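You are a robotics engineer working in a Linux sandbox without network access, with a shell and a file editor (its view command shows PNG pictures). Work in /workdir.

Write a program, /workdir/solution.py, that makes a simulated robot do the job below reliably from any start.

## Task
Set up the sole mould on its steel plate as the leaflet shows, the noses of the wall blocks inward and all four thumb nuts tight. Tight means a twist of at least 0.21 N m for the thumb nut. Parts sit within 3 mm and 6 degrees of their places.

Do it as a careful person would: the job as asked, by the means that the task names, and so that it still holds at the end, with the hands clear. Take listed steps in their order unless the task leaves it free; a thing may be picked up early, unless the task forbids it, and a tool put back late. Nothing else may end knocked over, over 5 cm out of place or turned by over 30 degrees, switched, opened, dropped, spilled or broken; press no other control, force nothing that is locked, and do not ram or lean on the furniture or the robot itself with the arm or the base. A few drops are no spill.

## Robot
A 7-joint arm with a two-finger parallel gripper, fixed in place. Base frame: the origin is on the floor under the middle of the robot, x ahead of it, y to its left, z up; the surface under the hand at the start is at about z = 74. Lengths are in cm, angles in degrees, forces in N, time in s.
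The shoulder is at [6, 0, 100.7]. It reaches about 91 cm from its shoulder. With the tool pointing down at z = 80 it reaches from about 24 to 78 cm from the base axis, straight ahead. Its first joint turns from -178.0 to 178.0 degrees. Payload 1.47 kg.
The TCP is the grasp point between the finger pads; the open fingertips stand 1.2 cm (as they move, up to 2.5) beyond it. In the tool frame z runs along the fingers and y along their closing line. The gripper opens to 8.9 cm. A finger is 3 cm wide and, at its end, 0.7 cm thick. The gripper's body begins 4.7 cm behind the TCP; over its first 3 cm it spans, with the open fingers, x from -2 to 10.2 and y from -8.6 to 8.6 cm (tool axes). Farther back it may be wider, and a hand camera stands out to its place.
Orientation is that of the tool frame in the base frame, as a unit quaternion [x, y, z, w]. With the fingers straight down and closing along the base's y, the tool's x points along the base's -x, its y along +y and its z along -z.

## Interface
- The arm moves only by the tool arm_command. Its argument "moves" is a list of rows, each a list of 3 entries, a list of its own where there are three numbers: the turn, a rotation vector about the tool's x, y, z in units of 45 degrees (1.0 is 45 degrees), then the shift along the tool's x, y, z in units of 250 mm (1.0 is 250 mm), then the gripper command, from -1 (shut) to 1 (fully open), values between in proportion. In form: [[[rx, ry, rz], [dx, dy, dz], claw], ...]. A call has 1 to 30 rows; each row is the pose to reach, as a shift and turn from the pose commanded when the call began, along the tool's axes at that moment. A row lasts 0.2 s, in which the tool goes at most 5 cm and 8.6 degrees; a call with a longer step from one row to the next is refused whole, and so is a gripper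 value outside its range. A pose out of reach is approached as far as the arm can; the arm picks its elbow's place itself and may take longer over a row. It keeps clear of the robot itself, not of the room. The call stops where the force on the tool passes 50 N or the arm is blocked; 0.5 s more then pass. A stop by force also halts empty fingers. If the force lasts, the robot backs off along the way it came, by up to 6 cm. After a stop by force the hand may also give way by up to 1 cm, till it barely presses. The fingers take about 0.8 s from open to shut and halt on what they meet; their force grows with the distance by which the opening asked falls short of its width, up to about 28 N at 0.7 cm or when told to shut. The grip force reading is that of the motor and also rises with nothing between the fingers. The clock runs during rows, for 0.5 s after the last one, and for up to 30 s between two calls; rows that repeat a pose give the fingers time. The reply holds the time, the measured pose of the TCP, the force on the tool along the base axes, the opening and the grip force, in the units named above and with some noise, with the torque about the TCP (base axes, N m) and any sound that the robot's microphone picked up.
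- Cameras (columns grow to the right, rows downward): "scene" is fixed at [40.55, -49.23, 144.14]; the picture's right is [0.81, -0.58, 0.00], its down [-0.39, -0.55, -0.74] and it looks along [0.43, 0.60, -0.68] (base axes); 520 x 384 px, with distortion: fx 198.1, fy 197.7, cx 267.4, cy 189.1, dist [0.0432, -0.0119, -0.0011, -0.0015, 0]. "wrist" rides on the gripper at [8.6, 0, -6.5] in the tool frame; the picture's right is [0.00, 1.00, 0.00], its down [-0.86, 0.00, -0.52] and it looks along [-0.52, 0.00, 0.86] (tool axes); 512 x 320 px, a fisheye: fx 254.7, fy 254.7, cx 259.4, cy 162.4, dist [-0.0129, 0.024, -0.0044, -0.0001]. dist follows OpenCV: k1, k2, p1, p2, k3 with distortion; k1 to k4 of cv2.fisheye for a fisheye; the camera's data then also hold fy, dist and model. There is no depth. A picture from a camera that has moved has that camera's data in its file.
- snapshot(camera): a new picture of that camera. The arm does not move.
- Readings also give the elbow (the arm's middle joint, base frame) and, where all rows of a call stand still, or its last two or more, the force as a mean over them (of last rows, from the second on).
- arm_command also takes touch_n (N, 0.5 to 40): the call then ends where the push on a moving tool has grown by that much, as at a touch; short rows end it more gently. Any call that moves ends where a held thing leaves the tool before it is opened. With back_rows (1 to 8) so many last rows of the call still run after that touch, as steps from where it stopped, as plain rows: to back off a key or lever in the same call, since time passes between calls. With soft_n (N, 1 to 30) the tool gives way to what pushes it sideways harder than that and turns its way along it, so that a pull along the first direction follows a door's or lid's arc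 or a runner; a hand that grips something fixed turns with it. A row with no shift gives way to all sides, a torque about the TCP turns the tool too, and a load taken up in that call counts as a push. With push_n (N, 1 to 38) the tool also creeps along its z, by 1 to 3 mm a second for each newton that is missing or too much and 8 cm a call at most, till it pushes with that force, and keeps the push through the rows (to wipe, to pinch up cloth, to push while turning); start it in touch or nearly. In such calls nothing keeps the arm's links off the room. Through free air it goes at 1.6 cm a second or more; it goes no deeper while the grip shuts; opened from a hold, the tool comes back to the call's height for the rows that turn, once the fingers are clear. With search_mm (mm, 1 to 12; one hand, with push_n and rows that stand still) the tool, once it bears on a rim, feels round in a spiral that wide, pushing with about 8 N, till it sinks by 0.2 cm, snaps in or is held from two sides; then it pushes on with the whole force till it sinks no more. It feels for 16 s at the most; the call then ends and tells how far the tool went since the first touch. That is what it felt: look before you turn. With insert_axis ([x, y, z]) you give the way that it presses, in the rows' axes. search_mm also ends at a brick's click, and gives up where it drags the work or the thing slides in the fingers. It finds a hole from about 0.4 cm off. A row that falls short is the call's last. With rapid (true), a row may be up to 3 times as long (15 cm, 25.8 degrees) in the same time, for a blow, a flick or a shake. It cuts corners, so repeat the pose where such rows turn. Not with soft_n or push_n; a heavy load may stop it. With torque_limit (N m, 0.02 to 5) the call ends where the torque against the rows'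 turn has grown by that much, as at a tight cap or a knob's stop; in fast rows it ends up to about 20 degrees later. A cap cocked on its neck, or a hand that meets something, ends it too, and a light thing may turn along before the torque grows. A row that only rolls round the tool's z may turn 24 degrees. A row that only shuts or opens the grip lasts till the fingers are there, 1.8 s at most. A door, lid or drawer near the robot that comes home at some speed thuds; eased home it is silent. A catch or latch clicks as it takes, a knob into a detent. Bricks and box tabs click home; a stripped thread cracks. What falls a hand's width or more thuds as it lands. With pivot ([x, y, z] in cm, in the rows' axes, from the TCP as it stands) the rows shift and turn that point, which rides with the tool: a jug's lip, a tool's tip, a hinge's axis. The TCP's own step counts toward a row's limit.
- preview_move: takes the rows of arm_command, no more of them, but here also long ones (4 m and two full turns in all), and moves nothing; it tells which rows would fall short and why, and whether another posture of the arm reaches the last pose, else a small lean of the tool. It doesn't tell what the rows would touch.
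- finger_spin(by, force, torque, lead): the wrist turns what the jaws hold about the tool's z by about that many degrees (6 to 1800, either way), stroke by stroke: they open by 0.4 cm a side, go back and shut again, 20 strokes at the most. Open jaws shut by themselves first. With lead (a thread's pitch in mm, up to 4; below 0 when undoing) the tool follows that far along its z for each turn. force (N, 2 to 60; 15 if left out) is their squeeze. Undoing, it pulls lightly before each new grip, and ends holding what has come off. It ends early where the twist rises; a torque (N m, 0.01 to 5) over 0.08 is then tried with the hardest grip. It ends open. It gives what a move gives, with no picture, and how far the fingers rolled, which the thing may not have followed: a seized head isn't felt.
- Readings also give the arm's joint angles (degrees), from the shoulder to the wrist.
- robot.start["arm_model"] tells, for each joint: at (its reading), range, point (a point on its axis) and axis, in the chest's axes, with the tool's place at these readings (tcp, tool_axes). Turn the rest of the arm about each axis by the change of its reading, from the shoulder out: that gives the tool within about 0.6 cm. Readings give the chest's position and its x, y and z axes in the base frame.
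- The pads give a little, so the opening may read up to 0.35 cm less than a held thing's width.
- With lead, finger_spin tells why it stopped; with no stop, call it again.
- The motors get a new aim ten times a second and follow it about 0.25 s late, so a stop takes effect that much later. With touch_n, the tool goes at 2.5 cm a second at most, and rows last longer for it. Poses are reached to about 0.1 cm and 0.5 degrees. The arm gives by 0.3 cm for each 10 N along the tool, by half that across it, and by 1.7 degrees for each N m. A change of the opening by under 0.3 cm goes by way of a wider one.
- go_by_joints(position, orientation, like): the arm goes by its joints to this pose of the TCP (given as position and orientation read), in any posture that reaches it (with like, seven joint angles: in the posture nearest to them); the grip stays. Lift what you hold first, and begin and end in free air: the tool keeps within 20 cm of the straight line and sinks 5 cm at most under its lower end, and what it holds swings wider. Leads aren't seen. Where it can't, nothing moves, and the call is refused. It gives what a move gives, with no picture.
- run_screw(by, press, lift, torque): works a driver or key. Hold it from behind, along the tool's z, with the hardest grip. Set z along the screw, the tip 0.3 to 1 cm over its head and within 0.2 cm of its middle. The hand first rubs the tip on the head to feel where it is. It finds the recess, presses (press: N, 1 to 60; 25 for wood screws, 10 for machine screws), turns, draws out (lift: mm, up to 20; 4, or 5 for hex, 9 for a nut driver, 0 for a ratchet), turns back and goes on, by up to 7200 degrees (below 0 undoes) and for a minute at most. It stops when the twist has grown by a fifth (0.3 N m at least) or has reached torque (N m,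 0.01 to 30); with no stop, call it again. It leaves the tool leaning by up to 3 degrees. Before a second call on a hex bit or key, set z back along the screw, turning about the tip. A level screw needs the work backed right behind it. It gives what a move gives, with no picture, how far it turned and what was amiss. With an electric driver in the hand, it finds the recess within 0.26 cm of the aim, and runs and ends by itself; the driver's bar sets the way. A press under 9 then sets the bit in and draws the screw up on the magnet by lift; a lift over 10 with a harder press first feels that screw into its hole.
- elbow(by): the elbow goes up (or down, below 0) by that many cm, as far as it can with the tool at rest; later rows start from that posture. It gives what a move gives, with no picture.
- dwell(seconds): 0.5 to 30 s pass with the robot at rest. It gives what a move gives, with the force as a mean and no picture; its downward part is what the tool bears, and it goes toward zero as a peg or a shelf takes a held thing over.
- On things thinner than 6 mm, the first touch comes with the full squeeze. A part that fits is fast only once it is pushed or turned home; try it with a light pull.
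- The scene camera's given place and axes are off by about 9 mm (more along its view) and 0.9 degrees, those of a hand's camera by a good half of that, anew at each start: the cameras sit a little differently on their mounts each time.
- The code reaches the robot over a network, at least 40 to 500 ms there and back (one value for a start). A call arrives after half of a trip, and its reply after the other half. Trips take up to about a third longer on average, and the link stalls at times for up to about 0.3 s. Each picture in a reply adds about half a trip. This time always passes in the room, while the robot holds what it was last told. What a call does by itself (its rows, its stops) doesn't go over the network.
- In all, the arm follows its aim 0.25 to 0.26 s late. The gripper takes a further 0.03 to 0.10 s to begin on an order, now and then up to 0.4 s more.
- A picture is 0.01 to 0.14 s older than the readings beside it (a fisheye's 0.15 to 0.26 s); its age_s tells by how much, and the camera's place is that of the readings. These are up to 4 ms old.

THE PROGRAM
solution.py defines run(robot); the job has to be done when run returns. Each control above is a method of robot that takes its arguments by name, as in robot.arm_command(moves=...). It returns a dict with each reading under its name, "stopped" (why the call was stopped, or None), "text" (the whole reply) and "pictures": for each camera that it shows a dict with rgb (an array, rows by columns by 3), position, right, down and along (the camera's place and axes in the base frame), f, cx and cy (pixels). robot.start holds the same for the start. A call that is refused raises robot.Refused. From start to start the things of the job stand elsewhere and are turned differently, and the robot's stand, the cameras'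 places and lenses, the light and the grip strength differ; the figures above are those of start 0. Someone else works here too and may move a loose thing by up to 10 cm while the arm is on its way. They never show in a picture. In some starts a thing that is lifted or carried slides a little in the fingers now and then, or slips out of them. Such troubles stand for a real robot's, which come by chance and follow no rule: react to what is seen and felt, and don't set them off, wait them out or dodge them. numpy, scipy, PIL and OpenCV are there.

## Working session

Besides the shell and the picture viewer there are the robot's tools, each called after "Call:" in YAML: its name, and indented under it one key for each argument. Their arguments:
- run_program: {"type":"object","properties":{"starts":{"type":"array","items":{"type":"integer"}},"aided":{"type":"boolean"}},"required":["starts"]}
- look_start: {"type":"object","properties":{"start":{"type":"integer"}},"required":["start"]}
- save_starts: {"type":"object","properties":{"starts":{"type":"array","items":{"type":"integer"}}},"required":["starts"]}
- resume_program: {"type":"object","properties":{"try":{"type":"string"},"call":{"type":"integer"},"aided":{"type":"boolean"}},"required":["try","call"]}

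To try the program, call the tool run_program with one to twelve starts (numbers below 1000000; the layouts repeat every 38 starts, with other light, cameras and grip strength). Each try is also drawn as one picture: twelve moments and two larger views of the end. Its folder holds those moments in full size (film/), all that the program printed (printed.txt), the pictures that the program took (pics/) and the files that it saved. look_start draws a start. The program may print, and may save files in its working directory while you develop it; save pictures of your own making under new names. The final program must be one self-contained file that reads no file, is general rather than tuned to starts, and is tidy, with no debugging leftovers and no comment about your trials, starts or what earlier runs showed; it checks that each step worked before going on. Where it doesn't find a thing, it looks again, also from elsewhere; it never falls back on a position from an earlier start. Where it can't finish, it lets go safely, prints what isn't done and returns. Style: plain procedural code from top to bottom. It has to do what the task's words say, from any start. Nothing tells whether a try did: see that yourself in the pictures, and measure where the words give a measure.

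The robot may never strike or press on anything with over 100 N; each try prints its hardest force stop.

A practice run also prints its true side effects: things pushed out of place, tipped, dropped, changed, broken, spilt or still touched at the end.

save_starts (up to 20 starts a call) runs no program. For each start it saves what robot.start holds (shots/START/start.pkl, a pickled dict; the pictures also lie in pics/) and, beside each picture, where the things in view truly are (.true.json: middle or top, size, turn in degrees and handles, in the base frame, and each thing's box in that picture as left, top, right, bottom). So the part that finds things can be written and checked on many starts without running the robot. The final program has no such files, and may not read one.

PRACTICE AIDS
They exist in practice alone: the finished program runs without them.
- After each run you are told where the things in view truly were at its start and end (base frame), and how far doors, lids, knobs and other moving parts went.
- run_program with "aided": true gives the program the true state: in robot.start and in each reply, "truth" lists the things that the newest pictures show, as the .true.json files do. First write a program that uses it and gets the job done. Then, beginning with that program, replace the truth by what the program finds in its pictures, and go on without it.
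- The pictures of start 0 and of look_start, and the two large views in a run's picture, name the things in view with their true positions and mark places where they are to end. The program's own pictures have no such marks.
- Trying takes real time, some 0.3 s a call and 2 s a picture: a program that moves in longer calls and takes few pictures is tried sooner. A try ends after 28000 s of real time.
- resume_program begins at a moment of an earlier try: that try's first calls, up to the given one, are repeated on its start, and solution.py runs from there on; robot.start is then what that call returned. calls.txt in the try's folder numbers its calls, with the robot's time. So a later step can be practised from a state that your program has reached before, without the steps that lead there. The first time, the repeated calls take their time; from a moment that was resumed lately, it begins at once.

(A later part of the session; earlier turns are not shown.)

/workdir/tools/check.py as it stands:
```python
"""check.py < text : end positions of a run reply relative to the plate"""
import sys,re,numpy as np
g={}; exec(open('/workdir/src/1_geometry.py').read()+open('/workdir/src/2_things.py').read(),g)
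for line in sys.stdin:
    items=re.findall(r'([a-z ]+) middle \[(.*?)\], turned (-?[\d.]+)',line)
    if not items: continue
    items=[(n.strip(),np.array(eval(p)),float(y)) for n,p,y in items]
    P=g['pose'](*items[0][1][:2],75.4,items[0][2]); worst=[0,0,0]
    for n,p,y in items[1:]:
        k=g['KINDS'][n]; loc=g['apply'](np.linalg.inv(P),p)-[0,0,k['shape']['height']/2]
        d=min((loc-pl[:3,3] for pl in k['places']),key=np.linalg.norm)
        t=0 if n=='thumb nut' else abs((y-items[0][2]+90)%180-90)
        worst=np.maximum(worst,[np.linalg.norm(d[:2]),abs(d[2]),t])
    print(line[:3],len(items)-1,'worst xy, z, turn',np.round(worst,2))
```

Call:
run_program:
  starts: [20,21,22,23,24]

```text
start 20: the program ran to its end; ended at 1424 s after 457 calls; force stops 0; side effects: none; picture: runs/033_start20/film.png
truly, at the start (base frame, cm): mould plate middle [49.3, 37.9, 77.1], turned -51.0 degrees; sole bed middle [30.6, 26.1, 74.6], turned 133.0 degrees; arch pad middle [22.6, 42.5, 74.7], turned 126.0 degrees; heel pad middle [0.4, 60.7, 75.4], turned 58.0 degrees; toe pad middle [78.0, 17.3, 75.4], turned -30.0 degrees; red wall block middle [50.6, 7.1, 75.4], turned 152.0 degrees; blue wall block middle [67.7, -2.9, 75.4], turned 142.0 degrees; green wall block middle [62.4, 3.8, 75.4], turned 2.0 degrees; slotted cover middle [61.9, 18.5, 75.4], turned 49.0 degrees; red wall block middle [22.3, 65.6, 75.4], turned 85.0 degrees; blue wall block middle [17.8, 35.4, 75.4], turned -33.0 degrees; green wall block middle [13.6, 46.5, 75.4], turned 140.0 degrees; slotted cover middle [27.3, 57.5, 75.4], turned 35.0 degrees; thumb nut middle [11.6, 73.6, 74.7], turned 79.0 degrees; thumb nut middle [16.2, 61.5, 74.7], turned -13.0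 degrees; thumb nut middle [57.0, -1.5, 74.7], turned 87.0 degrees
truly, at the end (base frame, cm): mould plate middle [49.3, 37.9, 77.1], turned -51.0 degrees; sole bed middle [49.4, 37.8, 76.0], turned -50.0 degrees; arch pad middle [48.2, 39.2, 76.6], turned 130.0 degrees; heel pad middle [42.0, 47.0, 76.8], turned -51.0 degrees; toe pad middle [56.8, 28.8, 76.8], turned -52.0 degrees; red wall block middle [41.7, 37.5, 76.8], turned 127.0 degrees; blue wall block middle [44.6, 34.0, 76.8], turned 129.0 degrees; green wall block middle [57.3, 38.3, 76.8], turned -51.0 degrees; slotted cover middle [54.9, 42.3, 78.6], turned 129.0 degrees; red wall block middle [51.2, 45.3, 76.8], turned -50.0 degrees; blue wall block middle [54.0, 41.7, 76.8], turned -52.0 degrees; green wall block middle [47.2, 30.2, 76.8], turned 128.0 degrees; slotted cover middle [43.9, 33.5, 78.6], turned 129.0 degrees; thumb nut middle [49.5, 26.6, 79.8], turned 7.0 degrees; thumb nut middle [38.4, 40.3, 79.8], turned -103.0 degrees; thumb nut middle [60.3, 35.5, 79.8], turned 103.0 degrees
The mould is set up and its four thumb nuts are tight.

start 21: the program ran to its end; ended at 1280 s after 416 calls; force stops 0; side effects: none; picture: runs/033_start21/film.png
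truly, at the start (base frame, cm): mould plate middle [52.7, -1.0, 77.1], turned 106.0 degrees; sole bed middle [29.2, -2.7, 74.6], turned 92.0 degrees; arch pad middle [30.3, 12.7, 74.7], turned 62.0 degrees; heel pad middle [57.9, 36.6, 75.4], turned -57.0 degrees; toe pad middle [61.3, -38.6, 75.4], turned 10.0 degrees; red wall block middle [39.8, -28.5, 75.4], turned 173.0 degrees; blue wall block middle [45.6, -38.0, 75.4], turned 175.0 degrees; green wall block middle [29.7, -40.4, 75.4], turned -102.0 degrees; slotted cover middle [56.0, -25.8, 75.4], turned 12.0 degrees; red wall block middle [28.3, 32.0, 75.4], turned -93.0 degrees; blue wall block middle [45.9, 43.1, 75.4], turned -103.0 degrees; green wall block middle [35.7, 37.2, 75.4], turned 91.0 degrees; slotted cover middle [47.6, 25.9, 75.4], turned -1.0 degrees; thumb nut middle [48.0, 35.1, 74.7], turned 53.0 degrees; thumb nut middle [35.0, 46.7, 74.7], turned 130.0 degrees; thumb nut middle [39.2, -42.9, 74.7], turned -50.0 degrees
truly, at the end (base frame, cm): mould plate middle [52.7, -1.0, 77.1], turned 106.0 degrees; sole bed middle [52.8, -1.1, 76.0], turned 106.0 degrees; arch pad middle [53.2, -2.9, 76.6], turned -74.0 degrees; heel pad middle [55.9, -12.4, 76.8], turned 106.0 degrees; toe pad middle [49.4, 10.3, 76.8], turned 106.0 degrees; red wall block middle [48.1, -7.2, 76.8], turned 106.0 degrees; blue wall block middle [46.8, -2.7, 76.8], turned 105.0 degrees; green wall block middle [57.7, 5.1, 76.8], turned -75.0 degrees; slotted cover middle [45.9, -3.0, 78.6], turned -74.0 degrees; red wall block middle [59.9, -3.7, 76.8], turned -74.0 degrees; blue wall block middle [58.5, 0.6, 76.8], turned -74.0 degrees; green wall block middle [45.2, 1.6, 76.8], turned 105.0 degrees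; slotted cover middle [59.5, 0.9, 78.6], turned -74.0 degrees; thumb nut middle [43.6, 5.5, 79.8], turned -18.0 degrees; thumb nut middle [57.0, 9.3, 79.8], turned 58.0 degrees; thumb nut middle [48.4, -11.4, 79.8], turned -34.0 degrees
The mould is set up and its four thumb nuts are tight.

start 22: the program ran to its end; ended at 1655 s after 533 calls; force stops 0; side effects: none; picture: runs/033_start22/film.png
truly, at the start (base frame, cm): mould plate middle [52.4, 29.3, 77.1], turned -40.0 degrees; sole bed middle [39.5, 16.7, 74.6], turned 128.0 degrees; arch pad middle [27.3, 30.8, 74.7], turned 149.0 degrees; heel pad middle [24.7, 65.4, 75.4], turned -133.0 degrees; toe pad middle [85.9, 10.0, 75.4], turned -62.0 degrees; red wall block middle [71.8, -1.4, 75.4], turned 45.0 degrees; blue wall block middle [54.9, -1.1, 75.4], turned -62.0 degrees; green wall block middle [80.5, -9.8, 75.4], turned 46.0 degrees; slotted cover middle [67.2, 13.9, 75.4], turned 43.0 degrees; red wall block middle [19.4, 47.3, 75.4], turned -81.0 degrees; blue wall block middle [10.7, 50.6, 75.4], turned 130.0 degrees; green wall block middle [8.9, 41.3, 75.4], turned 90.0 degrees; slotted cover middle [36.9, 48.2, 75.4], turned 49.0 degrees; thumb nut middle [0.4, 53.6, 74.7], turned 101.0 degrees; thumb nut middle [4.0, 57.6, 74.7], turned 33.0 degrees; thumb nut middle [46.4, 0.8, 74.7], turned -143.0 degrees
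truly, at the end (base frame, cm): mould plate middle [52.4, 29.3, 77.1], turned -40.0 degrees; sole bed middle [52.4, 29.2, 76.0], turned -40.0 degrees; arch pad middle [51.0, 30.3, 76.6], turned 140.0 degrees; heel pad middle [43.3, 36.9, 76.8], turned -39.0 degrees; toe pad middle [61.3, 21.8, 76.8], turned -40.0 degrees; red wall block middle [44.8, 27.6, 76.8], turned 140.0 degrees; blue wall block middle [56.3, 34.0, 76.8], turned -40.0 degrees; green wall block middle [51.8, 21.4, 76.8], turned 140.0 degrees; slotted cover middle [56.9, 34.8, 78.6], turned -40.0 degrees; red wall block middle [52.7, 37.0, 76.8], turned -40.0 degrees; blue wall block middle [48.4, 24.7, 76.8], turned 140.0 degrees; green wall block middle [60.1, 31.3, 76.8], turned -41.0 degrees; slotted cover middle [47.9, 24.0, 78.6], turned -40.0 degrees; thumb nut middle [41.1, 29.6, 79.8], turned 27.0 degrees; thumb nut middle [63.6, 29.1, 79.8], turned -104.0 degrees; thumb nut middle [50.1, 40.3, 79.8], turned -125.0 degrees
The green wall block slipped out of the fingers; looking for it.
The thumb nut slipped out of the fingers; looking for it.
The mould is set up and its four thumb nuts are tight.

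start 23: the program ran to its end; ended at 1371 s after 513 calls; force stops 0; side effects: none; picture: runs/033_start23/film.png
truly, at the start (base frame, cm): mould plate middle [50.3, -16.0, 77.1], turned -95.0 degrees; sole bed middle [33.2, -16.0, 74.6], turned 91.0 degrees; arch pad middle [28.4, 14.1, 74.7], turned -83.0 degrees; heel pad middle [51.2, 22.0, 75.4], turned -21.0 degrees; toe pad middle [61.4, -52.2, 75.4], turned 52.0 degrees; red wall block middle [41.5, -50.1, 75.4], turned 180.0 degrees; blue wall block middle [42.5, -60.1, 75.4], turned 36.0 degrees; green wall block middle [33.6, -54.4, 75.4], turned -53.0 degrees; slotted cover middle [48.5, -38.9, 75.4], turned -11.0 degrees; red wall block middle [65.3, 9.3, 75.4], turned 131.0 degrees; blue wall block middle [35.1, 30.4, 75.4], turned -61.0 degrees; green wall block middle [62.1, 17.6, 75.4], turned -58.0 degrees; slotted cover middle [46.8, 9.6, 75.4], turned -15.0 degrees; thumb nut middle [33.9, 20.8, 74.7], turned -144.0 degrees; thumb nut middle [34.7, -1.3, 74.7], turned -108.0 degrees; thumb nut middle [25.4, -11.2, 74.7], turned 99.0 degrees
truly, at the end (base frame, cm): mould plate middle [50.3, -16.0, 77.1], turned -95.0 degrees; sole bed middle [50.3, -15.9, 76.0], turned -95.0 degrees; arch pad middle [50.4, -14.0, 76.6], turned 85.0 degrees; heel pad middle [51.2, -4.2, 76.8], turned -95.0 degrees; toe pad middle [49.4, -27.7, 76.8], turned -95.0 degrees; red wall block middle [44.6, -10.9, 76.8], turned 85.0 degrees; blue wall block middle [56.3, -16.5, 76.8], turned -95.0 degrees; green wall block middle [56.4, -21.1, 76.8], turned -96.0 degrees; slotted cover middle [57.3, -16.6, 78.6], turned -95.0 degrees; red wall block middle [56.7, -11.9, 76.8],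 turned -95.0 degrees; blue wall block middle [44.3, -15.5, 76.8], turned 85.0 degrees; green wall block middle [43.5, -20.0, 76.8], turned 85.0 degrees; slotted cover middle [43.4, -15.4, 78.6], turned -95.0 degrees; thumb nut middle [44.0, -6.6, 79.8], turned 143.0 degrees; thumb nut middle [58.0, -7.8, 79.8], turned 172.0 degrees; thumb nut middle [42.6, -24.2, 79.8], turned 68.0 degrees
The mould is set up and its four thumb nuts are tight.

start 24: the program ran to its end; ended at 1509 s after 460 calls; force stops 0; side effects: none; picture: runs/033_start24/film.png
truly, at the start (base frame, cm): mould plate middle [50.6, 41.2, 77.1], turned 135.0 degrees; sole bed middle [30.6, 34.1, 74.6], turned -34.0 degrees; arch pad middle [2.8, 71.1, 74.7], turned -153.0 degrees; heel pad middle [29.2, 67.5, 75.4], turned -24.0 degrees; toe pad middle [73.1, 15.9, 75.4], turned -160.0 degrees; red wall block middle [66.0, 9.2, 75.4], turned 45.0 degrees; blue wall block middle [68.8, -1.3, 75.4], turned 61.0 degrees; green wall block middle [54.7, 3.6, 75.4], turned -96.0 degrees; slotted cover middle [61.9, 19.5, 75.4], turned 38.0 degrees; red wall block middle [15.2, 67.1, 75.4], turned 138.0 degrees; blue wall block middle [15.6, 52.8, 75.4], turned -30.0 degrees; green wall block middle [23.7, 78.5, 75.4], turned -57.0 degrees; slotted cover middle [29.0, 53.8, 75.4], turned 45.0 degrees; thumb nut middle [22.0, 55.6, 74.7], turned -150.0 degrees; thumb nut middle [15.0, 36.9, 74.7], turned 50.0 degrees; thumb nut middle [44.0, 20.5, 74.7], turned 12.0 degrees
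truly, at the end (base frame, cm): mould plate middle [50.6, 41.2, 77.1], turned 135.0 degrees; sole bed middle [50.5, 41.2, 76.0], turned 135.0 degrees; arch pad middle [51.8, 39.9, 76.6], turned 136.0 degrees; heel pad middle [59.0, 32.9, 76.8], turned 136.0 degrees; toe pad middle [42.2, 49.5, 76.8], turned 135.0 degrees; red wall block middle [49.5, 33.6, 76.8], turned 135.0 degrees; blue wall block middle [54.9, 45.4, 76.8], turned -44.0 degrees; green wall block middle [42.8, 39.8, 76.8], turned 135.0 degrees; slotted cover middle [45.7, 36.2, 78.6], turned -45.0 degrees; red wall block middle [58.2, 42.3, 76.8], turned -46.0 degrees; blue wall block middle [46.4, 36.8, 76.8], turned 135.0 degrees; green wall block middle [51.9, 49.0, 76.8], turned -44.0 degrees; slotted cover middle [55.6, 46.1, 78.6], turned -45.0 degrees; thumb nut middle [39.4, 42.4, 79.8], turned -166.0 degrees; thumb nut middle [61.8, 39.9, 79.8], turned -21.0 degrees; thumb nut middle [51.9, 30.0, 79.8], turned 149.0 degrees
The mould is set up and its four thumb nuts are tight.
```

```bash
cd /workdir; python3 tools/check.py <<'E'
20: mould plate middle [49.3, 37.9, 77.1], turned -51.0 degrees; sole bed middle [49.4, 37.8, 76.0], turned -50.0 degrees; arch pad middle [48.2, 39.2, 76.6], turned 130.0 degrees; heel pad middle [42.0, 47.0, 76.8], turned -51.0 degrees; toe pad middle [56.8, 28.8, 76.8], turned -52.0 degrees; red wall block middle [41.7, 37.5, 76.8], turned 127.0 degrees; blue wall block middle [44.6, 34.0, 76.8], turned 129.0 degrees; green wall block middle [57.3, 38.3, 76.8], turned -51.0 degrees; slotted cover middle [54.9, 42.3, 78.6], turned 129.0 degrees; red wall block middle [51.2, 45.3, 76.8], turned -50.0 degrees; blue wall block middle [54.0, 41.7, 76.8], turned -52.0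 degrees; green wall block middle [47.2, 30.2, 76.8], turned 128.0 degrees; slotted cover middle [43.9, 33.5, 78.6], turned 129.0 degrees; thumb nut middle [49.5, 26.6, 79.8], turned 7.0 degrees; thumb nut middle [38.4, 40.3, 79.8], turned -103.0 degrees; thumb nut middle [60.3, 35.5, 79.8], turned 103.0 degrees
21: mould plate middle [52.7, -1.0, 77.1], turned 106.0 degrees; sole bed middle [52.8, -1.1, 76.0], turned 106.0 degrees; arch pad middle [53.2, -2.9, 76.6], turned -74.0 degrees; heel pad middle [55.9, -12.4, 76.8], turned 106.0 degrees; toe pad middle [49.4, 10.3, 76.8], turned 106.0 degrees; red wall block middle [48.1, -7.2, 76.8], turned 106.0 degrees; blue wall block middle [46.8, -2.7, 76.8], turned 105.0 degrees; green wall block middle [57.7, 5.1, 76.8], turned -75.0 degrees; slotted cover middle [45.9, -3.0, 78.6], turned -74.0 degrees; red wall block middle [59.9, -3.7, 76.8], turned -74.0 degrees; blue wall block middle [58.5, 0.6, 76.8], turned -74.0 degrees; green wall block middle [45.2, 1.6, 76.8], turned 105.0 degrees; slotted cover middle [59.5, 0.9, 78.6], turned -74.0 degrees; thumb nut middle [43.6, 5.5, 79.8], turned -18.0 degrees; thumb nut middle [57.0, 9.3, 79.8], turned 58.0 degrees; thumb nut middle [48.4, -11.4, 79.8], turned -34.0 degrees
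22: mould plate middle [52.4, 29.3, 77.1], turned -40.0 degrees; sole bed middle [52.4, 29.2, 76.0], turned -40.0 degrees; arch pad middle [51.0, 30.3, 76.6], turned 140.0 degrees; heel pad middle [43.3, 36.9, 76.8], turned -39.0 degrees; toe pad middle [61.3, 21.8, 76.8], turned -40.0 degrees; red wall block middle [44.8, 27.6, 76.8], turned 140.0 degrees; blue wall block middle [56.3, 34.0, 76.8], turned -40.0 degrees; green wall block middle [51.8, 21.4, 76.8], turned 140.0 degrees; slotted cover middle [56.9, 34.8, 78.6], turned -40.0 degrees; red wall block middle [52.7, 37.0, 76.8], turned -40.0 degrees; blue wall block middle [48.4, 24.7, 76.8], turned 140.0 degrees; green wall block middle [60.1, 31.3, 76.8], turned -41.0 degrees; slotted cover middle [47.9, 24.0, 78.6], turned -40.0 degrees; thumb nut middle [41.1, 29.6, 79.8], turned 27.0 degrees; thumb nut middle [63.6, 29.1, 79.8], turned -104.0 degrees; thumb nut middle [50.1, 40.3, 79.8], turned -125.0 degrees
23: mould plate middle [50.3, -16.0, 77.1], turned -95.0 degrees; sole bed middle [50.3, -15.9, 76.0], turned -95.0 degrees; arch pad middle [50.4, -14.0, 76.6], turned 85.0 degrees; heel pad middle [51.2, -4.2, 76.8], turned -95.0 degrees; toe pad middle [49.4, -27.7, 76.8], turned -95.0 degrees; red wall block middle [44.6, -10.9, 76.8], turned 85.0 degrees; blue wall block middle [56.3, -16.5, 76.8], turned -95.0 degrees; green wall block middle [56.4, -21.1, 76.8], turned -96.0 degrees; slotted cover middle [57.3, -16.6, 78.6], turned -95.0 degrees; red wall block middle [56.7, -11.9, 76.8], turned -95.0 degrees; blue wall block middle [44.3, -15.5, 76.8], turned 85.0 degrees; green wall block middle [43.5, -20.0, 76.8], turned 85.0 degrees; slotted cover middle [43.4, -15.4, 78.6], turned -95.0 degrees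; thumb nut middle [44.0, -6.6, 79.8], turned 143.0 degrees; thumb nut middle [58.0, -7.8, 79.8], turned 172.0 degrees; thumb nut middle [42.6, -24.2, 79.8], turned 68.0 degrees
24: mould plate middle [50.6, 41.2, 77.1], turned 135.0 degrees; sole bed middle [50.5, 41.2, 76.0], turned 135.0 degrees; arch pad middle [51.8, 39.9, 76.6], turned 136.0 degrees; heel pad middle [59.0, 32.9, 76.8], turned 136.0 degrees; toe pad middle [42.2, 49.5, 76.8], turned 135.0 degrees; red wall block middle [49.5, 33.6, 76.8], turned 135.0 degrees; blue wall block middle [54.9, 45.4, 76.8], turned -44.0 degrees; green wall block middle [42.8, 39.8, 76.8], turned 135.0 degrees; slotted cover middle [45.7, 36.2, 78.6], turned -45.0 degrees; red wall block middle [58.2, 42.3, 76.8], turned -46.0 degrees; blue wall block middle [46.4, 36.8, 76.8], turned 135.0 degrees; green wall block middle [51.9, 49.0, 76.8], turned -44.0 degrees; slotted cover middle [55.6, 46.1, 78.6], turned -45.0 degrees; thumb nut middle [39.4, 42.4, 79.8], turned -166.0 degrees; thumb nut middle [61.8, 39.9, 79.8], turned -21.0 degrees; thumb nut middle [51.9, 30.0, 79.8], turned 149.0 degrees
E
cat > tools/ends.py <<'E'
import sys,glob
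from PIL import Image, ImageDraw
ds=sorted(glob.glob('/workdir/runs/%s_start*'%sys.argv[1]))
W=Image.new('RGB',(1280,400*((len(ds)+1)//2)))
for i,d in enumerate(ds):
    f=sorted(glob.glob(d+'/pics/*wrist*.png'))[-1]
    im=Image.open(f).convert('RGB').resize((640,400),Image.LANCZOS); ImageDraw.Draw(im).text((5,5),d.split('/')[-1],fill='yellow')
    W.paste(im,(640*(i%2),400*(i//2)))
W.save('/workdir/tmp/ends_%s.png'%sys.argv[1])
E
python3 tools/ends.py 033
```

```text
20: 15 worst xy, z, turn [0.16 0.05 2.  ]
21: 15 worst xy, z, turn [0.17 0.05 1.  ]
22: 15 worst xy, z, turn [0.16 0.05 1.  ]
23: 15 worst xy, z, turn [0.21 0.05 1.  ]
24: 15 worst xy, z, turn [0.14 0.05 1.  ]
```

View /workdir/tmp/ends_033.png

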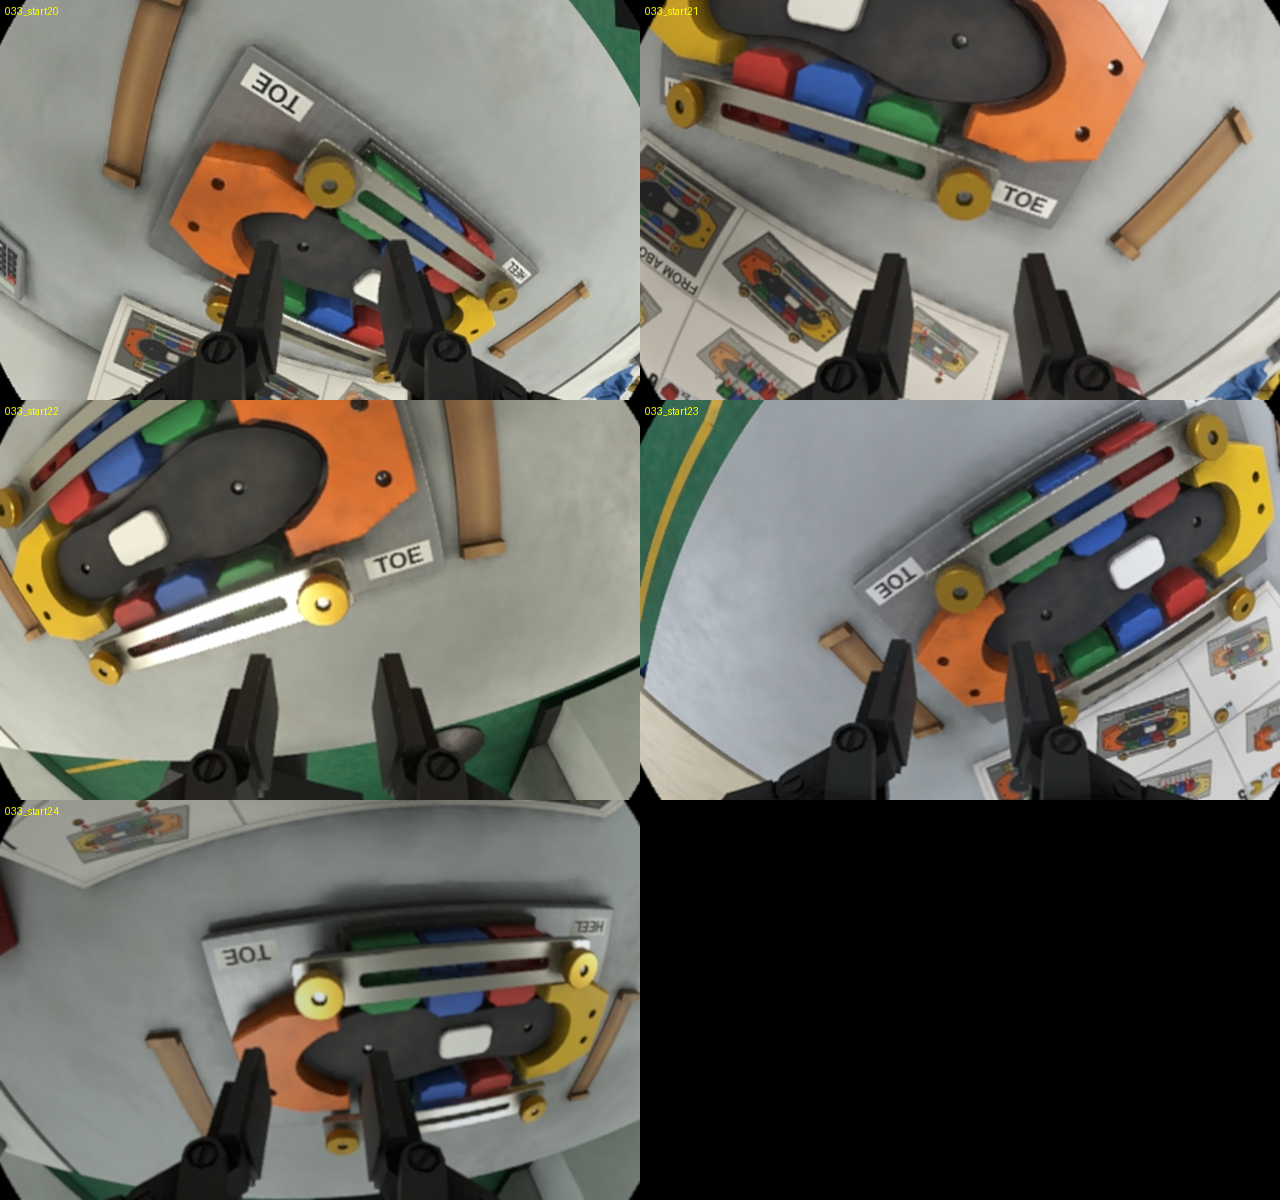

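Call:
run_program:
  starts: [25,26,27,28,29]

```text
start 25: the program ran to its end; ended at 1419 s after 444 calls; force stops 0; side effects: none; picture: runs/034_start25/film.png
truly, at the start (base frame, cm): mould plate middle [46.4, 30.8, 77.1], turned -45.0 degrees; sole bed middle [39.1, 13.7, 74.6], turned -36.0 degrees; arch pad middle [16.3, 45.2, 74.7], turned -75.0 degrees; heel pad middle [25.4, 65.3, 75.4], turned 157.0 degrees; toe pad middle [80.2, 11.2, 75.4], turned 76.0 degrees; red wall block middle [56.6, -2.9, 75.4], turned 22.0 degrees; blue wall block middle [59.8, -11.3, 75.4], turned -7.0 degrees; green wall block middle [67.7, -7.4, 75.4], turned 95.0 degrees; slotted cover middle [67.3, 14.2, 75.4], turned 40.0 degrees; red wall block middle [6.9, 63.7, 75.4], turned 179.0 degrees; blue wall block middle [21.5, 54.5, 75.4], turned 33.0 degrees; green wall block middle [10.3, 53.5, 75.4], turned 166.0 degrees; slotted cover middle [33.1, 50.6, 75.4], turned 56.0 degrees; thumb nut middle [33.4, 60.9, 74.7], turned 134.0 degrees; thumb nut middle [21.3, 39.3, 74.7], turned 44.0 degrees; thumb nut middle [64.4, 33.4, 74.7], turned -159.0 degrees
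truly, at the end (base frame, cm): mould plate middle [46.4, 30.8, 77.1], turned -45.0 degrees; sole bed middle [46.4, 30.9, 76.0], turned -45.0 degrees; arch pad middle [45.1, 32.2, 76.6], turned 135.0 degrees; heel pad middle [38.0, 39.2, 76.8], turned -44.0 degrees; toe pad middle [54.6, 22.5, 76.8], turned -45.0 degrees; red wall block middle [47.4, 38.4, 76.8], turned -45.0 degrees; blue wall block middle [42.0, 26.5, 76.8], turned 135.0 degrees; green wall block middle [54.2, 32.2, 76.8], turned -44.0 degrees; slotted cover middle [41.4, 25.9, 78.6], turned -45.0 degrees; red wall block middle [38.8, 29.7, 76.8], turned 135.0 degrees; blue wall block middle [50.8, 35.2, 76.8], turned -45.0 degrees; green wall block middle [45.0, 23.0, 76.8], turned 135.0 degrees; slotted cover middle [51.3, 35.8, 78.6], turned -44.0 degrees; thumb nut middle [35.2, 32.1, 79.8], turned -165.0 degrees; thumb nut middle [45.1, 42.0, 79.8], turned 11.0 degrees; thumb nut middle [47.7, 19.7, 79.8], turned -3.0 degrees
The mould is set up and its four thumb nuts are tight.

start 26: the program ran to its end; ended at 428 s after 170 calls; force stops 0; side effects: none; picture: runs/034_start26/film.png
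truly, at the start (base frame, cm): mould plate middle [47.9, 42.2, 77.1], turned -40.0 degrees; sole bed middle [35.5, 24.8, 74.6], turned 133.0 degrees; arch pad middle [2.1, 53.2, 74.7], turned -161.0 degrees; heel pad middle [23.3, 75.7, 75.4], turned -36.0 degrees; toe pad middle [69.2, -5.6, 75.4], turned -119.0 degrees; red wall block middle [77.9, 14.4, 75.4], turned 163.0 degrees; blue wall block middle [57.7, 3.5, 75.4], turned -48.0 degrees; green wall block middle [51.0, 15.9, 75.4], turned -92.0 degrees; slotted cover middle [68.9, 22.0, 75.4], turned 53.0 degrees; red wall block middle [12.8, 51.3, 75.4], turned -173.0 degrees; blue wall block middle [15.0, 62.4, 75.4], turned -50.0 degrees; green wall block middle [7.1, 66.0, 75.4], turned 141.0 degrees; slotted cover middle [28.3, 53.5, 75.4], turned 44.0 degrees; thumb nut middle [21.8, 38.6, 74.7], turned -170.0 degrees; thumb nut middle [24.6, 57.8, 74.7], turned 49.0 degrees; thumb nut middle [72.0, 7.0, 74.7], turned -12.0 degrees
truly, at the end (base frame, cm): mould plate middle [47.9, 42.2, 77.1], turned -40.0 degrees; sole bed middle [40.5, 29.6, 76.5], turned -139.0 degrees; arch pad middle [2.1, 53.2, 74.7], turned -161.0 degrees; heel pad middle [23.3, 75.7, 75.4], turned -36.0 degrees; toe pad middle [69.2, -5.6, 75.4], turned -119.0 degrees; red wall block middle [77.9, 14.4, 75.4], turned 163.0 degrees; blue wall block middle [57.7, 3.5, 75.4], turned -48.0 degrees; green wall block middle [51.0, 15.9, 75.4], turned -92.0 degrees; slotted cover middle [68.9, 22.0, 75.4], turned 53.0 degrees; red wall block middle [12.8, 51.3, 75.4], turned -173.0 degrees; blue wall block middle [15.0, 62.4, 75.4], turned -50.0 degrees; green wall block middle [7.1, 66.0, 75.4], turned 141.0 degrees; slotted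 cover middle [28.3, 53.5, 75.4], turned 44.0 degrees; thumb nut middle [21.8, 38.6, 74.7], turned -170.0 degrees; thumb nut middle [24.6, 57.8, 74.7], turned 49.0 degrees; thumb nut middle [72.0, 7.0, 74.7], turned -12.0 degrees
The sole bed slipped out of the fingers; looking for it.
The sole bed slipped out of the fingers; looking for it.
Stopped: the sole bed cannot be gripped where it lies. Not fitted: sole bed, arch pad, heel pad, toe pad, red wall block, red wall block, blue wall block, blue wall block, green wall block, green wall block, slotted cover, slotted cover, thumb nut, thumb nut, thumb nut, thumb nut.

start 27: the program ran to its end; ended at 1419 s after 493 calls; force stops 0; side effects: none; picture: runs/034_start27/film.png
truly, at the start (base frame, cm): mould plate middle [53.1, -17.0, 77.1], turned 87.0 degrees; sole bed middle [30.3, -9.3, 74.6], turned 88.0 degrees; arch pad middle [26.6, 7.2, 74.7], turned -69.0 degrees; heel pad middle [58.5, 30.9, 75.4], turned -122.0 degrees; toe pad middle [55.1, -50.2, 75.4], turned -68.0 degrees; red wall block middle [28.3, -58.2, 75.4], turned -17.0 degrees; blue wall block middle [41.0, -52.0, 75.4], turned -91.0 degrees; green wall block middle [31.2, -49.0, 75.4], turned 103.0 degrees; slotted cover middle [45.2, -39.7, 75.4], turned -9.0 degrees; red wall block middle [39.1, 36.2, 75.4], turned 75.0 degrees; blue wall block middle [37.3, 20.0, 75.4], turned 109.0 degrees; green wall block middle [67.1, 11.1, 75.4], turned -149.0 degrees; slotted cover middle [48.8, 10.0, 75.4], turned 1.0 degrees; thumb nut middle [32.7, 29.1, 74.7], turned -39.0 degrees; thumb nut middle [28.5, 18.3, 74.7], turned -56.0 degrees; thumb nut middle [38.5, -59.0, 74.7], turned 45.0 degrees
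truly, at the end (base frame, cm): mould plate middle [53.1, -17.0, 77.1], turned 87.0 degrees; sole bed middle [53.0, -17.0, 76.0], turned 87.0 degrees; arch pad middle [52.9, -18.9, 76.6], turned -92.0 degrees; heel pad middle [52.5, -28.6, 76.8], turned 87.0 degrees; toe pad middle [53.6, -5.2, 76.8], turned 87.0 degrees; red wall block middle [46.7, -21.2, 76.8], turned 89.0 degrees; blue wall block middle [47.0, -16.8, 76.8], turned 87.0 degrees; green wall block middle [46.8, -12.1, 76.8], turned 88.0 degrees; slotted cover middle [46.1, -16.6, 78.6], turned -93.0 degrees; red wall block middle [59.0, -21.8, 76.8], turned -94.0 degrees; blue wall block middle [59.1, -17.2, 76.8], turned -94.0 degrees; green wall block middle [59.8, -12.6, 76.8], turned -93.0 degrees; slotted cover middle [60.1, -17.3, 78.6], turned -92.0 degrees; thumb nut middle [60.5, -8.5, 79.8], turned 66.0 degrees; thumb nut middle [46.5, -7.9, 79.8], turned -142.0 degrees; thumb nut middle [59.7, -26.1, 79.8], turned 66.0 degrees
The mould is set up and its four thumb nuts are tight.

start 28: the program ran to its end; ended at 1465 s after 429 calls; force stops 0; side effects: none; picture: runs/034_start28/film.png
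truly, at the start (base frame, cm): mould plate middle [50.4, -6.0, 77.1], turned -92.0 degrees; sole bed middle [30.9, 3.1, 74.6], turned 86.0 degrees; arch pad middle [32.6, 21.9, 74.7], turned -137.0 degrees; heel pad middle [57.1, 36.6, 75.4], turned -134.0 degrees; toe pad middle [63.9, -49.3, 75.4], turned 112.0 degrees; red wall block middle [38.8, -43.6, 75.4], turned -87.0 degrees; blue wall block middle [50.8, -40.0, 75.4], turned -178.0 degrees; green wall block middle [48.5, -48.5, 75.4], turned 179.0 degrees; slotted cover middle [57.1, -29.7, 75.4], turned 2.0 degrees; red wall block middle [46.9, 30.3, 75.4], turned 2.0 degrees; blue wall block middle [37.5, 33.3, 75.4], turned -174.0 degrees; green wall block middle [29.3, 31.2, 75.4], turned -99.0 degrees; slotted cover middle [50.2, 18.8, 75.4], turned -10.0 degrees; thumb nut middle [37.3, 45.1, 74.7], turned 51.0 degrees; thumb nut middle [25.5, 21.9, 74.7], turned 57.0 degrees; thumb nut middle [37.8, -36.6, 74.7], turned -28.0 degrees
truly, at the end (base frame, cm): mould plate middle [50.4, -6.0, 77.1], turned -92.0 degrees; sole bed middle [50.4, -6.0, 76.0], turned -92.0 degrees; arch pad middle [50.4, -4.1, 76.6], turned 88.0 degrees; heel pad middle [50.8, 5.8, 76.8], turned -92.0 degrees; toe pad middle [50.0, -17.7, 76.8], turned -92.0 degrees; red wall block middle [44.4, -1.1, 76.8], turned 88.0 degrees; blue wall block middle [56.5, -6.1, 76.8], turned -93.0 degrees; green wall block middle [56.7, -10.7, 76.8], turned -93.0 degrees; slotted cover middle [57.4, -6.3, 78.6], turned -92.0 degrees; red wall block middle [56.7, -1.6, 76.8], turned -92.0 degrees; blue wall block middle [44.4, -5.8, 76.8], turned 88.0 degrees; green wall block middle [43.7, -10.3, 76.8], turned 87.0 degrees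; slotted cover middle [43.4, -5.7, 78.6], turned -92.0 degrees; thumb nut middle [43.1, -14.5, 79.8], turned -68.0 degrees; thumb nut middle [43.8, 3.1, 79.8], turned -10.0 degrees; thumb nut middle [57.1, -15.0, 79.8], turned -8.0 degrees
The mould is set up and its four thumb nuts are tight.

start 29: the program ran to its end; ended at 1388 s after 457 calls; force stops 0; side effects: none; picture: runs/034_start29/film.png
truly, at the start (base frame, cm): mould plate middle [51.4, 37.2, 77.1], turned -47.0 degrees; sole bed middle [43.6, 19.1, 74.6], turned 122.0 degrees; arch pad middle [27.6, 29.8, 74.7], turned 161.0 degrees; heel pad middle [25.9, 68.2, 75.4], turned 146.0 degrees; toe pad middle [81.8, 18.9, 75.4], turned -67.0 degrees; red wall block middle [84.3, -3.0, 75.4], turned 91.0 degrees; blue wall block middle [74.0, 6.6, 75.4], turned -103.0 degrees; green wall block middle [69.6, -5.6, 75.4], turned -78.0 degrees; slotted cover middle [68.3, 19.5, 75.4], turned 39.0 degrees; red wall block middle [8.6, 64.3, 75.4], turned -146.0 degrees; blue wall block middle [14.1, 57.2, 75.4], turned -134.0 degrees; green wall block middle [15.1, 45.9, 75.4], turned 148.0 degrees; slotted cover middle [30.8, 53.8, 75.4], turned 46.0 degrees; thumb nut middle [0.7, 57.9, 74.7], turned 106.0 degrees; thumb nut middle [25.9, 36.4, 74.7], turned 63.0 degrees; thumb nut middle [61.5, -3.8, 74.7], turned 2.0 degrees
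truly, at the end (base frame, cm): mould plate middle [51.4, 37.2, 77.1], turned -47.0 degrees; sole bed middle [51.4, 37.1, 76.0], turned -48.0 degrees; arch pad middle [50.2, 38.4, 76.6], turned 132.0 degrees; heel pad middle [43.4, 45.8, 76.8], turned -47.0 degrees; toe pad middle [59.3, 28.5, 76.8], turned -48.0 degrees; red wall block middle [43.8, 36.4, 76.8], turned 132.0 degrees; blue wall block middle [55.9, 41.3, 76.8], turned -47.0 degrees; green wall block middle [49.7, 29.4, 76.8], turned 132.0 degrees; slotted cover middle [56.6, 41.9, 78.6], turned -47.0 degrees; red wall block middle [52.8, 44.7, 76.8], turned -48.0 degrees; blue wall block middle [47.0, 33.0, 76.8], turned 132.0 degrees; green wall block middle [59.3, 38.1, 76.8], turned -48.0 degrees; slotted cover middle [46.2, 32.5, 78.6], turned -47.0 degrees; thumb nut middle [40.3, 38.9, 79.8], turned 37.0 degrees; thumb nut middle [50.6, 48.4, 79.8], turned 83.0 degrees; thumb nut middle [52.2, 25.9, 79.8], turned 23.0 degrees
The mould is set up and its four thumb nuts are tight.
```

```bash
cd /workdir; python3 tools/check.py <<'E'
25: mould plate middle [46.4, 30.8, 77.1], turned -45.0 degrees; sole bed middle [46.4, 30.9, 76.0], turned -45.0 degrees; arch pad middle [45.1, 32.2, 76.6], turned 135.0 degrees; heel pad middle [38.0, 39.2, 76.8], turned -44.0 degrees; toe pad middle [54.6, 22.5, 76.8], turned -45.0 degrees; red wall block middle [47.4, 38.4, 76.8], turned -45.0 degrees; blue wall block middle [42.0, 26.5, 76.8], turned 135.0 degrees; green wall block middle [54.2, 32.2, 76.8], turned -44.0 degrees; slotted cover middle [41.4, 25.9, 78.6], turned -45.0 degrees; red wall block middle [38.8, 29.7, 76.8], turned 135.0 degrees; blue wall block middle [50.8, 35.2, 76.8], turned -45.0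 degrees; green wall block middle [45.0, 23.0, 76.8], turned 135.0 degrees; slotted cover middle [51.3, 35.8, 78.6], turned -44.0 degrees; thumb nut middle [35.2, 32.1, 79.8], turned -165.0 degrees; thumb nut middle [45.1, 42.0, 79.8], turned 11.0 degrees; thumb nut middle [47.7, 19.7, 79.8], turned -3.0 degrees
27: mould plate middle [53.1, -17.0, 77.1], turned 87.0 degrees; sole bed middle [53.0, -17.0, 76.0], turned 87.0 degrees; arch pad middle [52.9, -18.9, 76.6], turned -92.0 degrees; heel pad middle [52.5, -28.6, 76.8], turned 87.0 degrees; toe pad middle [53.6, -5.2, 76.8], turned 87.0 degrees; red wall block middle [46.7, -21.2, 76.8], turned 89.0 degrees; blue wall block middle [47.0, -16.8, 76.8], turned 87.0 degrees; green wall block middle [46.8, -12.1, 76.8], turned 88.0 degrees; slotted cover middle [46.1, -16.6, 78.6], turned -93.0 degrees; red wall block middle [59.0, -21.8, 76.8], turned -94.0 degrees; blue wall block middle [59.1, -17.2, 76.8], turned -94.0 degrees; green wall block middle [59.8, -12.6, 76.8], turned -93.0 degrees; slotted cover middle [60.1, -17.3, 78.6], turned -92.0 degrees; thumb nut middle [60.5, -8.5, 79.8], turned 66.0 degrees; thumb nut middle [46.5, -7.9, 79.8], turned -142.0 degrees; thumb nut middle [59.7, -26.1, 79.8], turned 66.0 degrees
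28: mould plate middle [50.4, -6.0, 77.1], turned -92.0 degrees; sole bed middle [50.4, -6.0, 76.0], turned -92.0 degrees; arch pad middle [50.4, -4.1, 76.6], turned 88.0 degrees; heel pad middle [50.8, 5.8, 76.8], turned -92.0 degrees; toe pad middle [50.0, -17.7, 76.8], turned -92.0 degrees; red wall block middle [44.4, -1.1, 76.8], turned 88.0 degrees; blue wall block middle [56.5, -6.1, 76.8], turned -93.0 degrees; green wall block middle [56.7, -10.7, 76.8], turned -93.0 degrees; slotted cover middle [57.4, -6.3, 78.6], turned -92.0 degrees; red wall block middle [56.7, -1.6, 76.8], turned -92.0 degrees; blue wall block middle [44.4, -5.8, 76.8], turned 88.0 degrees; green wall block middle [43.7, -10.3, 76.8], turned 87.0 degrees; slotted cover middle [43.4, -5.7, 78.6], turned -92.0 degrees; thumb nut middle [43.1, -14.5, 79.8], turned -68.0 degrees; thumb nut middle [43.8, 3.1, 79.8], turned -10.0 degrees; thumb nut middle [57.1, -15.0, 79.8], turned -8.0 degrees
29: mould plate middle [51.4, 37.2, 77.1], turned -47.0 degrees; sole bed middle [51.4, 37.1, 76.0], turned -48.0 degrees; arch pad middle [50.2, 38.4, 76.6], turned 132.0 degrees; heel pad middle [43.4, 45.8, 76.8], turned -47.0 degrees; toe pad middle [59.3, 28.5, 76.8], turned -48.0 degrees; red wall block middle [43.8, 36.4, 76.8], turned 132.0 degrees; blue wall block middle [55.9, 41.3, 76.8], turned -47.0 degrees; green wall block middle [49.7, 29.4, 76.8], turned 132.0 degrees; slotted cover middle [56.6, 41.9, 78.6], turned -47.0 degrees; red wall block middle [52.8, 44.7, 76.8], turned -48.0 degrees; blue wall block middle [47.0, 33.0, 76.8], turned 132.0 degrees; green wall block middle [59.3, 38.1, 76.8], turned -48.0 degrees; slotted cover middle [46.2, 32.5, 78.6], turned -47.0 degrees; thumb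 nut middle [40.3, 38.9, 79.8], turned 37.0 degrees; thumb nut middle [50.6, 48.4, 79.8], turned 83.0 degrees; thumb nut middle [52.2, 25.9, 79.8], turned 23.0 degrees
E
python3 tools/ends.py 034; ls runs/034_start26/pics | grep png | tr '\n' ' '; cat tools/off.py
```

```text
25: 15 worst xy, z, turn [0.17 0.05 1.  ]
27: 15 worst xy, z, turn [0.18 0.05 2.  ]
28: 15 worst xy, z, turn [0.12 0.05 1.  ]
29: 15 worst xy, z, turn [0.16 0.05 1.  ]
000_scene.png 000_wrist.png 004_wrist.png 006_wrist.png 009_wrist.png 012_wrist.png 015_wrist.png 018_wrist.png 023_wrist.png 027_wrist.png 029_wrist.png 033_wrist.png 035_wrist.png 038_wrist.png 040_wrist.png 043_wrist.png 045_wrist.png 049_wrist.png 051_wrist.png 054_wrist.png 058_wrist.png 060_wrist.png 067_wrist.png 074_wrist.png 078_wrist.png 083_wrist.png 088_wrist.png 093_wrist.png 095_wrist.png 104_wrist.png 111_wrist.png 114_wrist.png 116_wrist.png 119_wrist.png 121_wrist.png 123_wrist.png 128_wrist.png 131_wrist.png 133_wrist.png 136_wrist.png 138_wrist.png 140_wrist.png 142_wrist.png 146_wrist.png 148_wrist.png 151_wrist.png 153_wrist.png 155_wrist.png 158_wrist.png 160_wrist.png 162_wrist.png 165_wrist.png 167_wrist.png 170_wrist.png 172_wrist.png 175_wrist.png 177_wrist.png 180_wrist.png 182_wrist.png 185_wrist.png 188_wrist.png 190_wrist.png 192_wrist.png 195_wrist.png 197_wrist.png 199_wrist.png import glob,pickle,time,sys
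exec(''.join(open(f).read() for f in sorted(glob.glob('/workdir/src/[1-7]*.py'))))
DEV=dict(n=0)
np.set_printoptions(suppress=True,linewidth=200)
def load(run):
    D=pickle.load(open(glob.glob(f'/workdir/runs/{run}')[0]+'/dev.pkl','rb'))
    V=[dict(make_view(v['picture'],v['gap'],D['job']['mount']),n=v['n'],gap=v['gap'],truth=v['truth']) for v in D['views']]
    return D,V
def draw(view,items=(),sc=2,crop=None):
    im=cv2.resize(view['lens']['rgb'][:,:,::-1],None,fx=sc,fy=sc,interpolation=cv2.INTER_CUBIC)
    for shape,P in items:
        ch=visible_edges(shape,apply(inv(P),view['camera'][:3,3])); uv=project(view,apply(P,shape['points'][ch]))
        uv=uv[sample(view['clear'],*uv.T)>.5]
        for q in (uv+.5)*sc-.5: cv2.circle(im,tuple(np.int32(q*16)),10,(255,0,255),-1,cv2.LINE_AA,4)
    if crop: im=im[int(crop[1]*sc):int(crop[3]*sc),int(crop[0]*sc):int(crop[2]*sc)].copy()
    cv2.putText(im,str(view.get('n')),(5,20),0,0.6,(0,255,255),2)
    return im
def sheet(ims,nc=2):
    ims=list(ims)
    while len(ims)%nc: ims.append(ims[0]*0)
    cv2.imwrite('/workdir/tmp/a.png',np.vstack([np.hstack(ims[i:i+nc]) for i in range(0,len(ims),nc)]))
```

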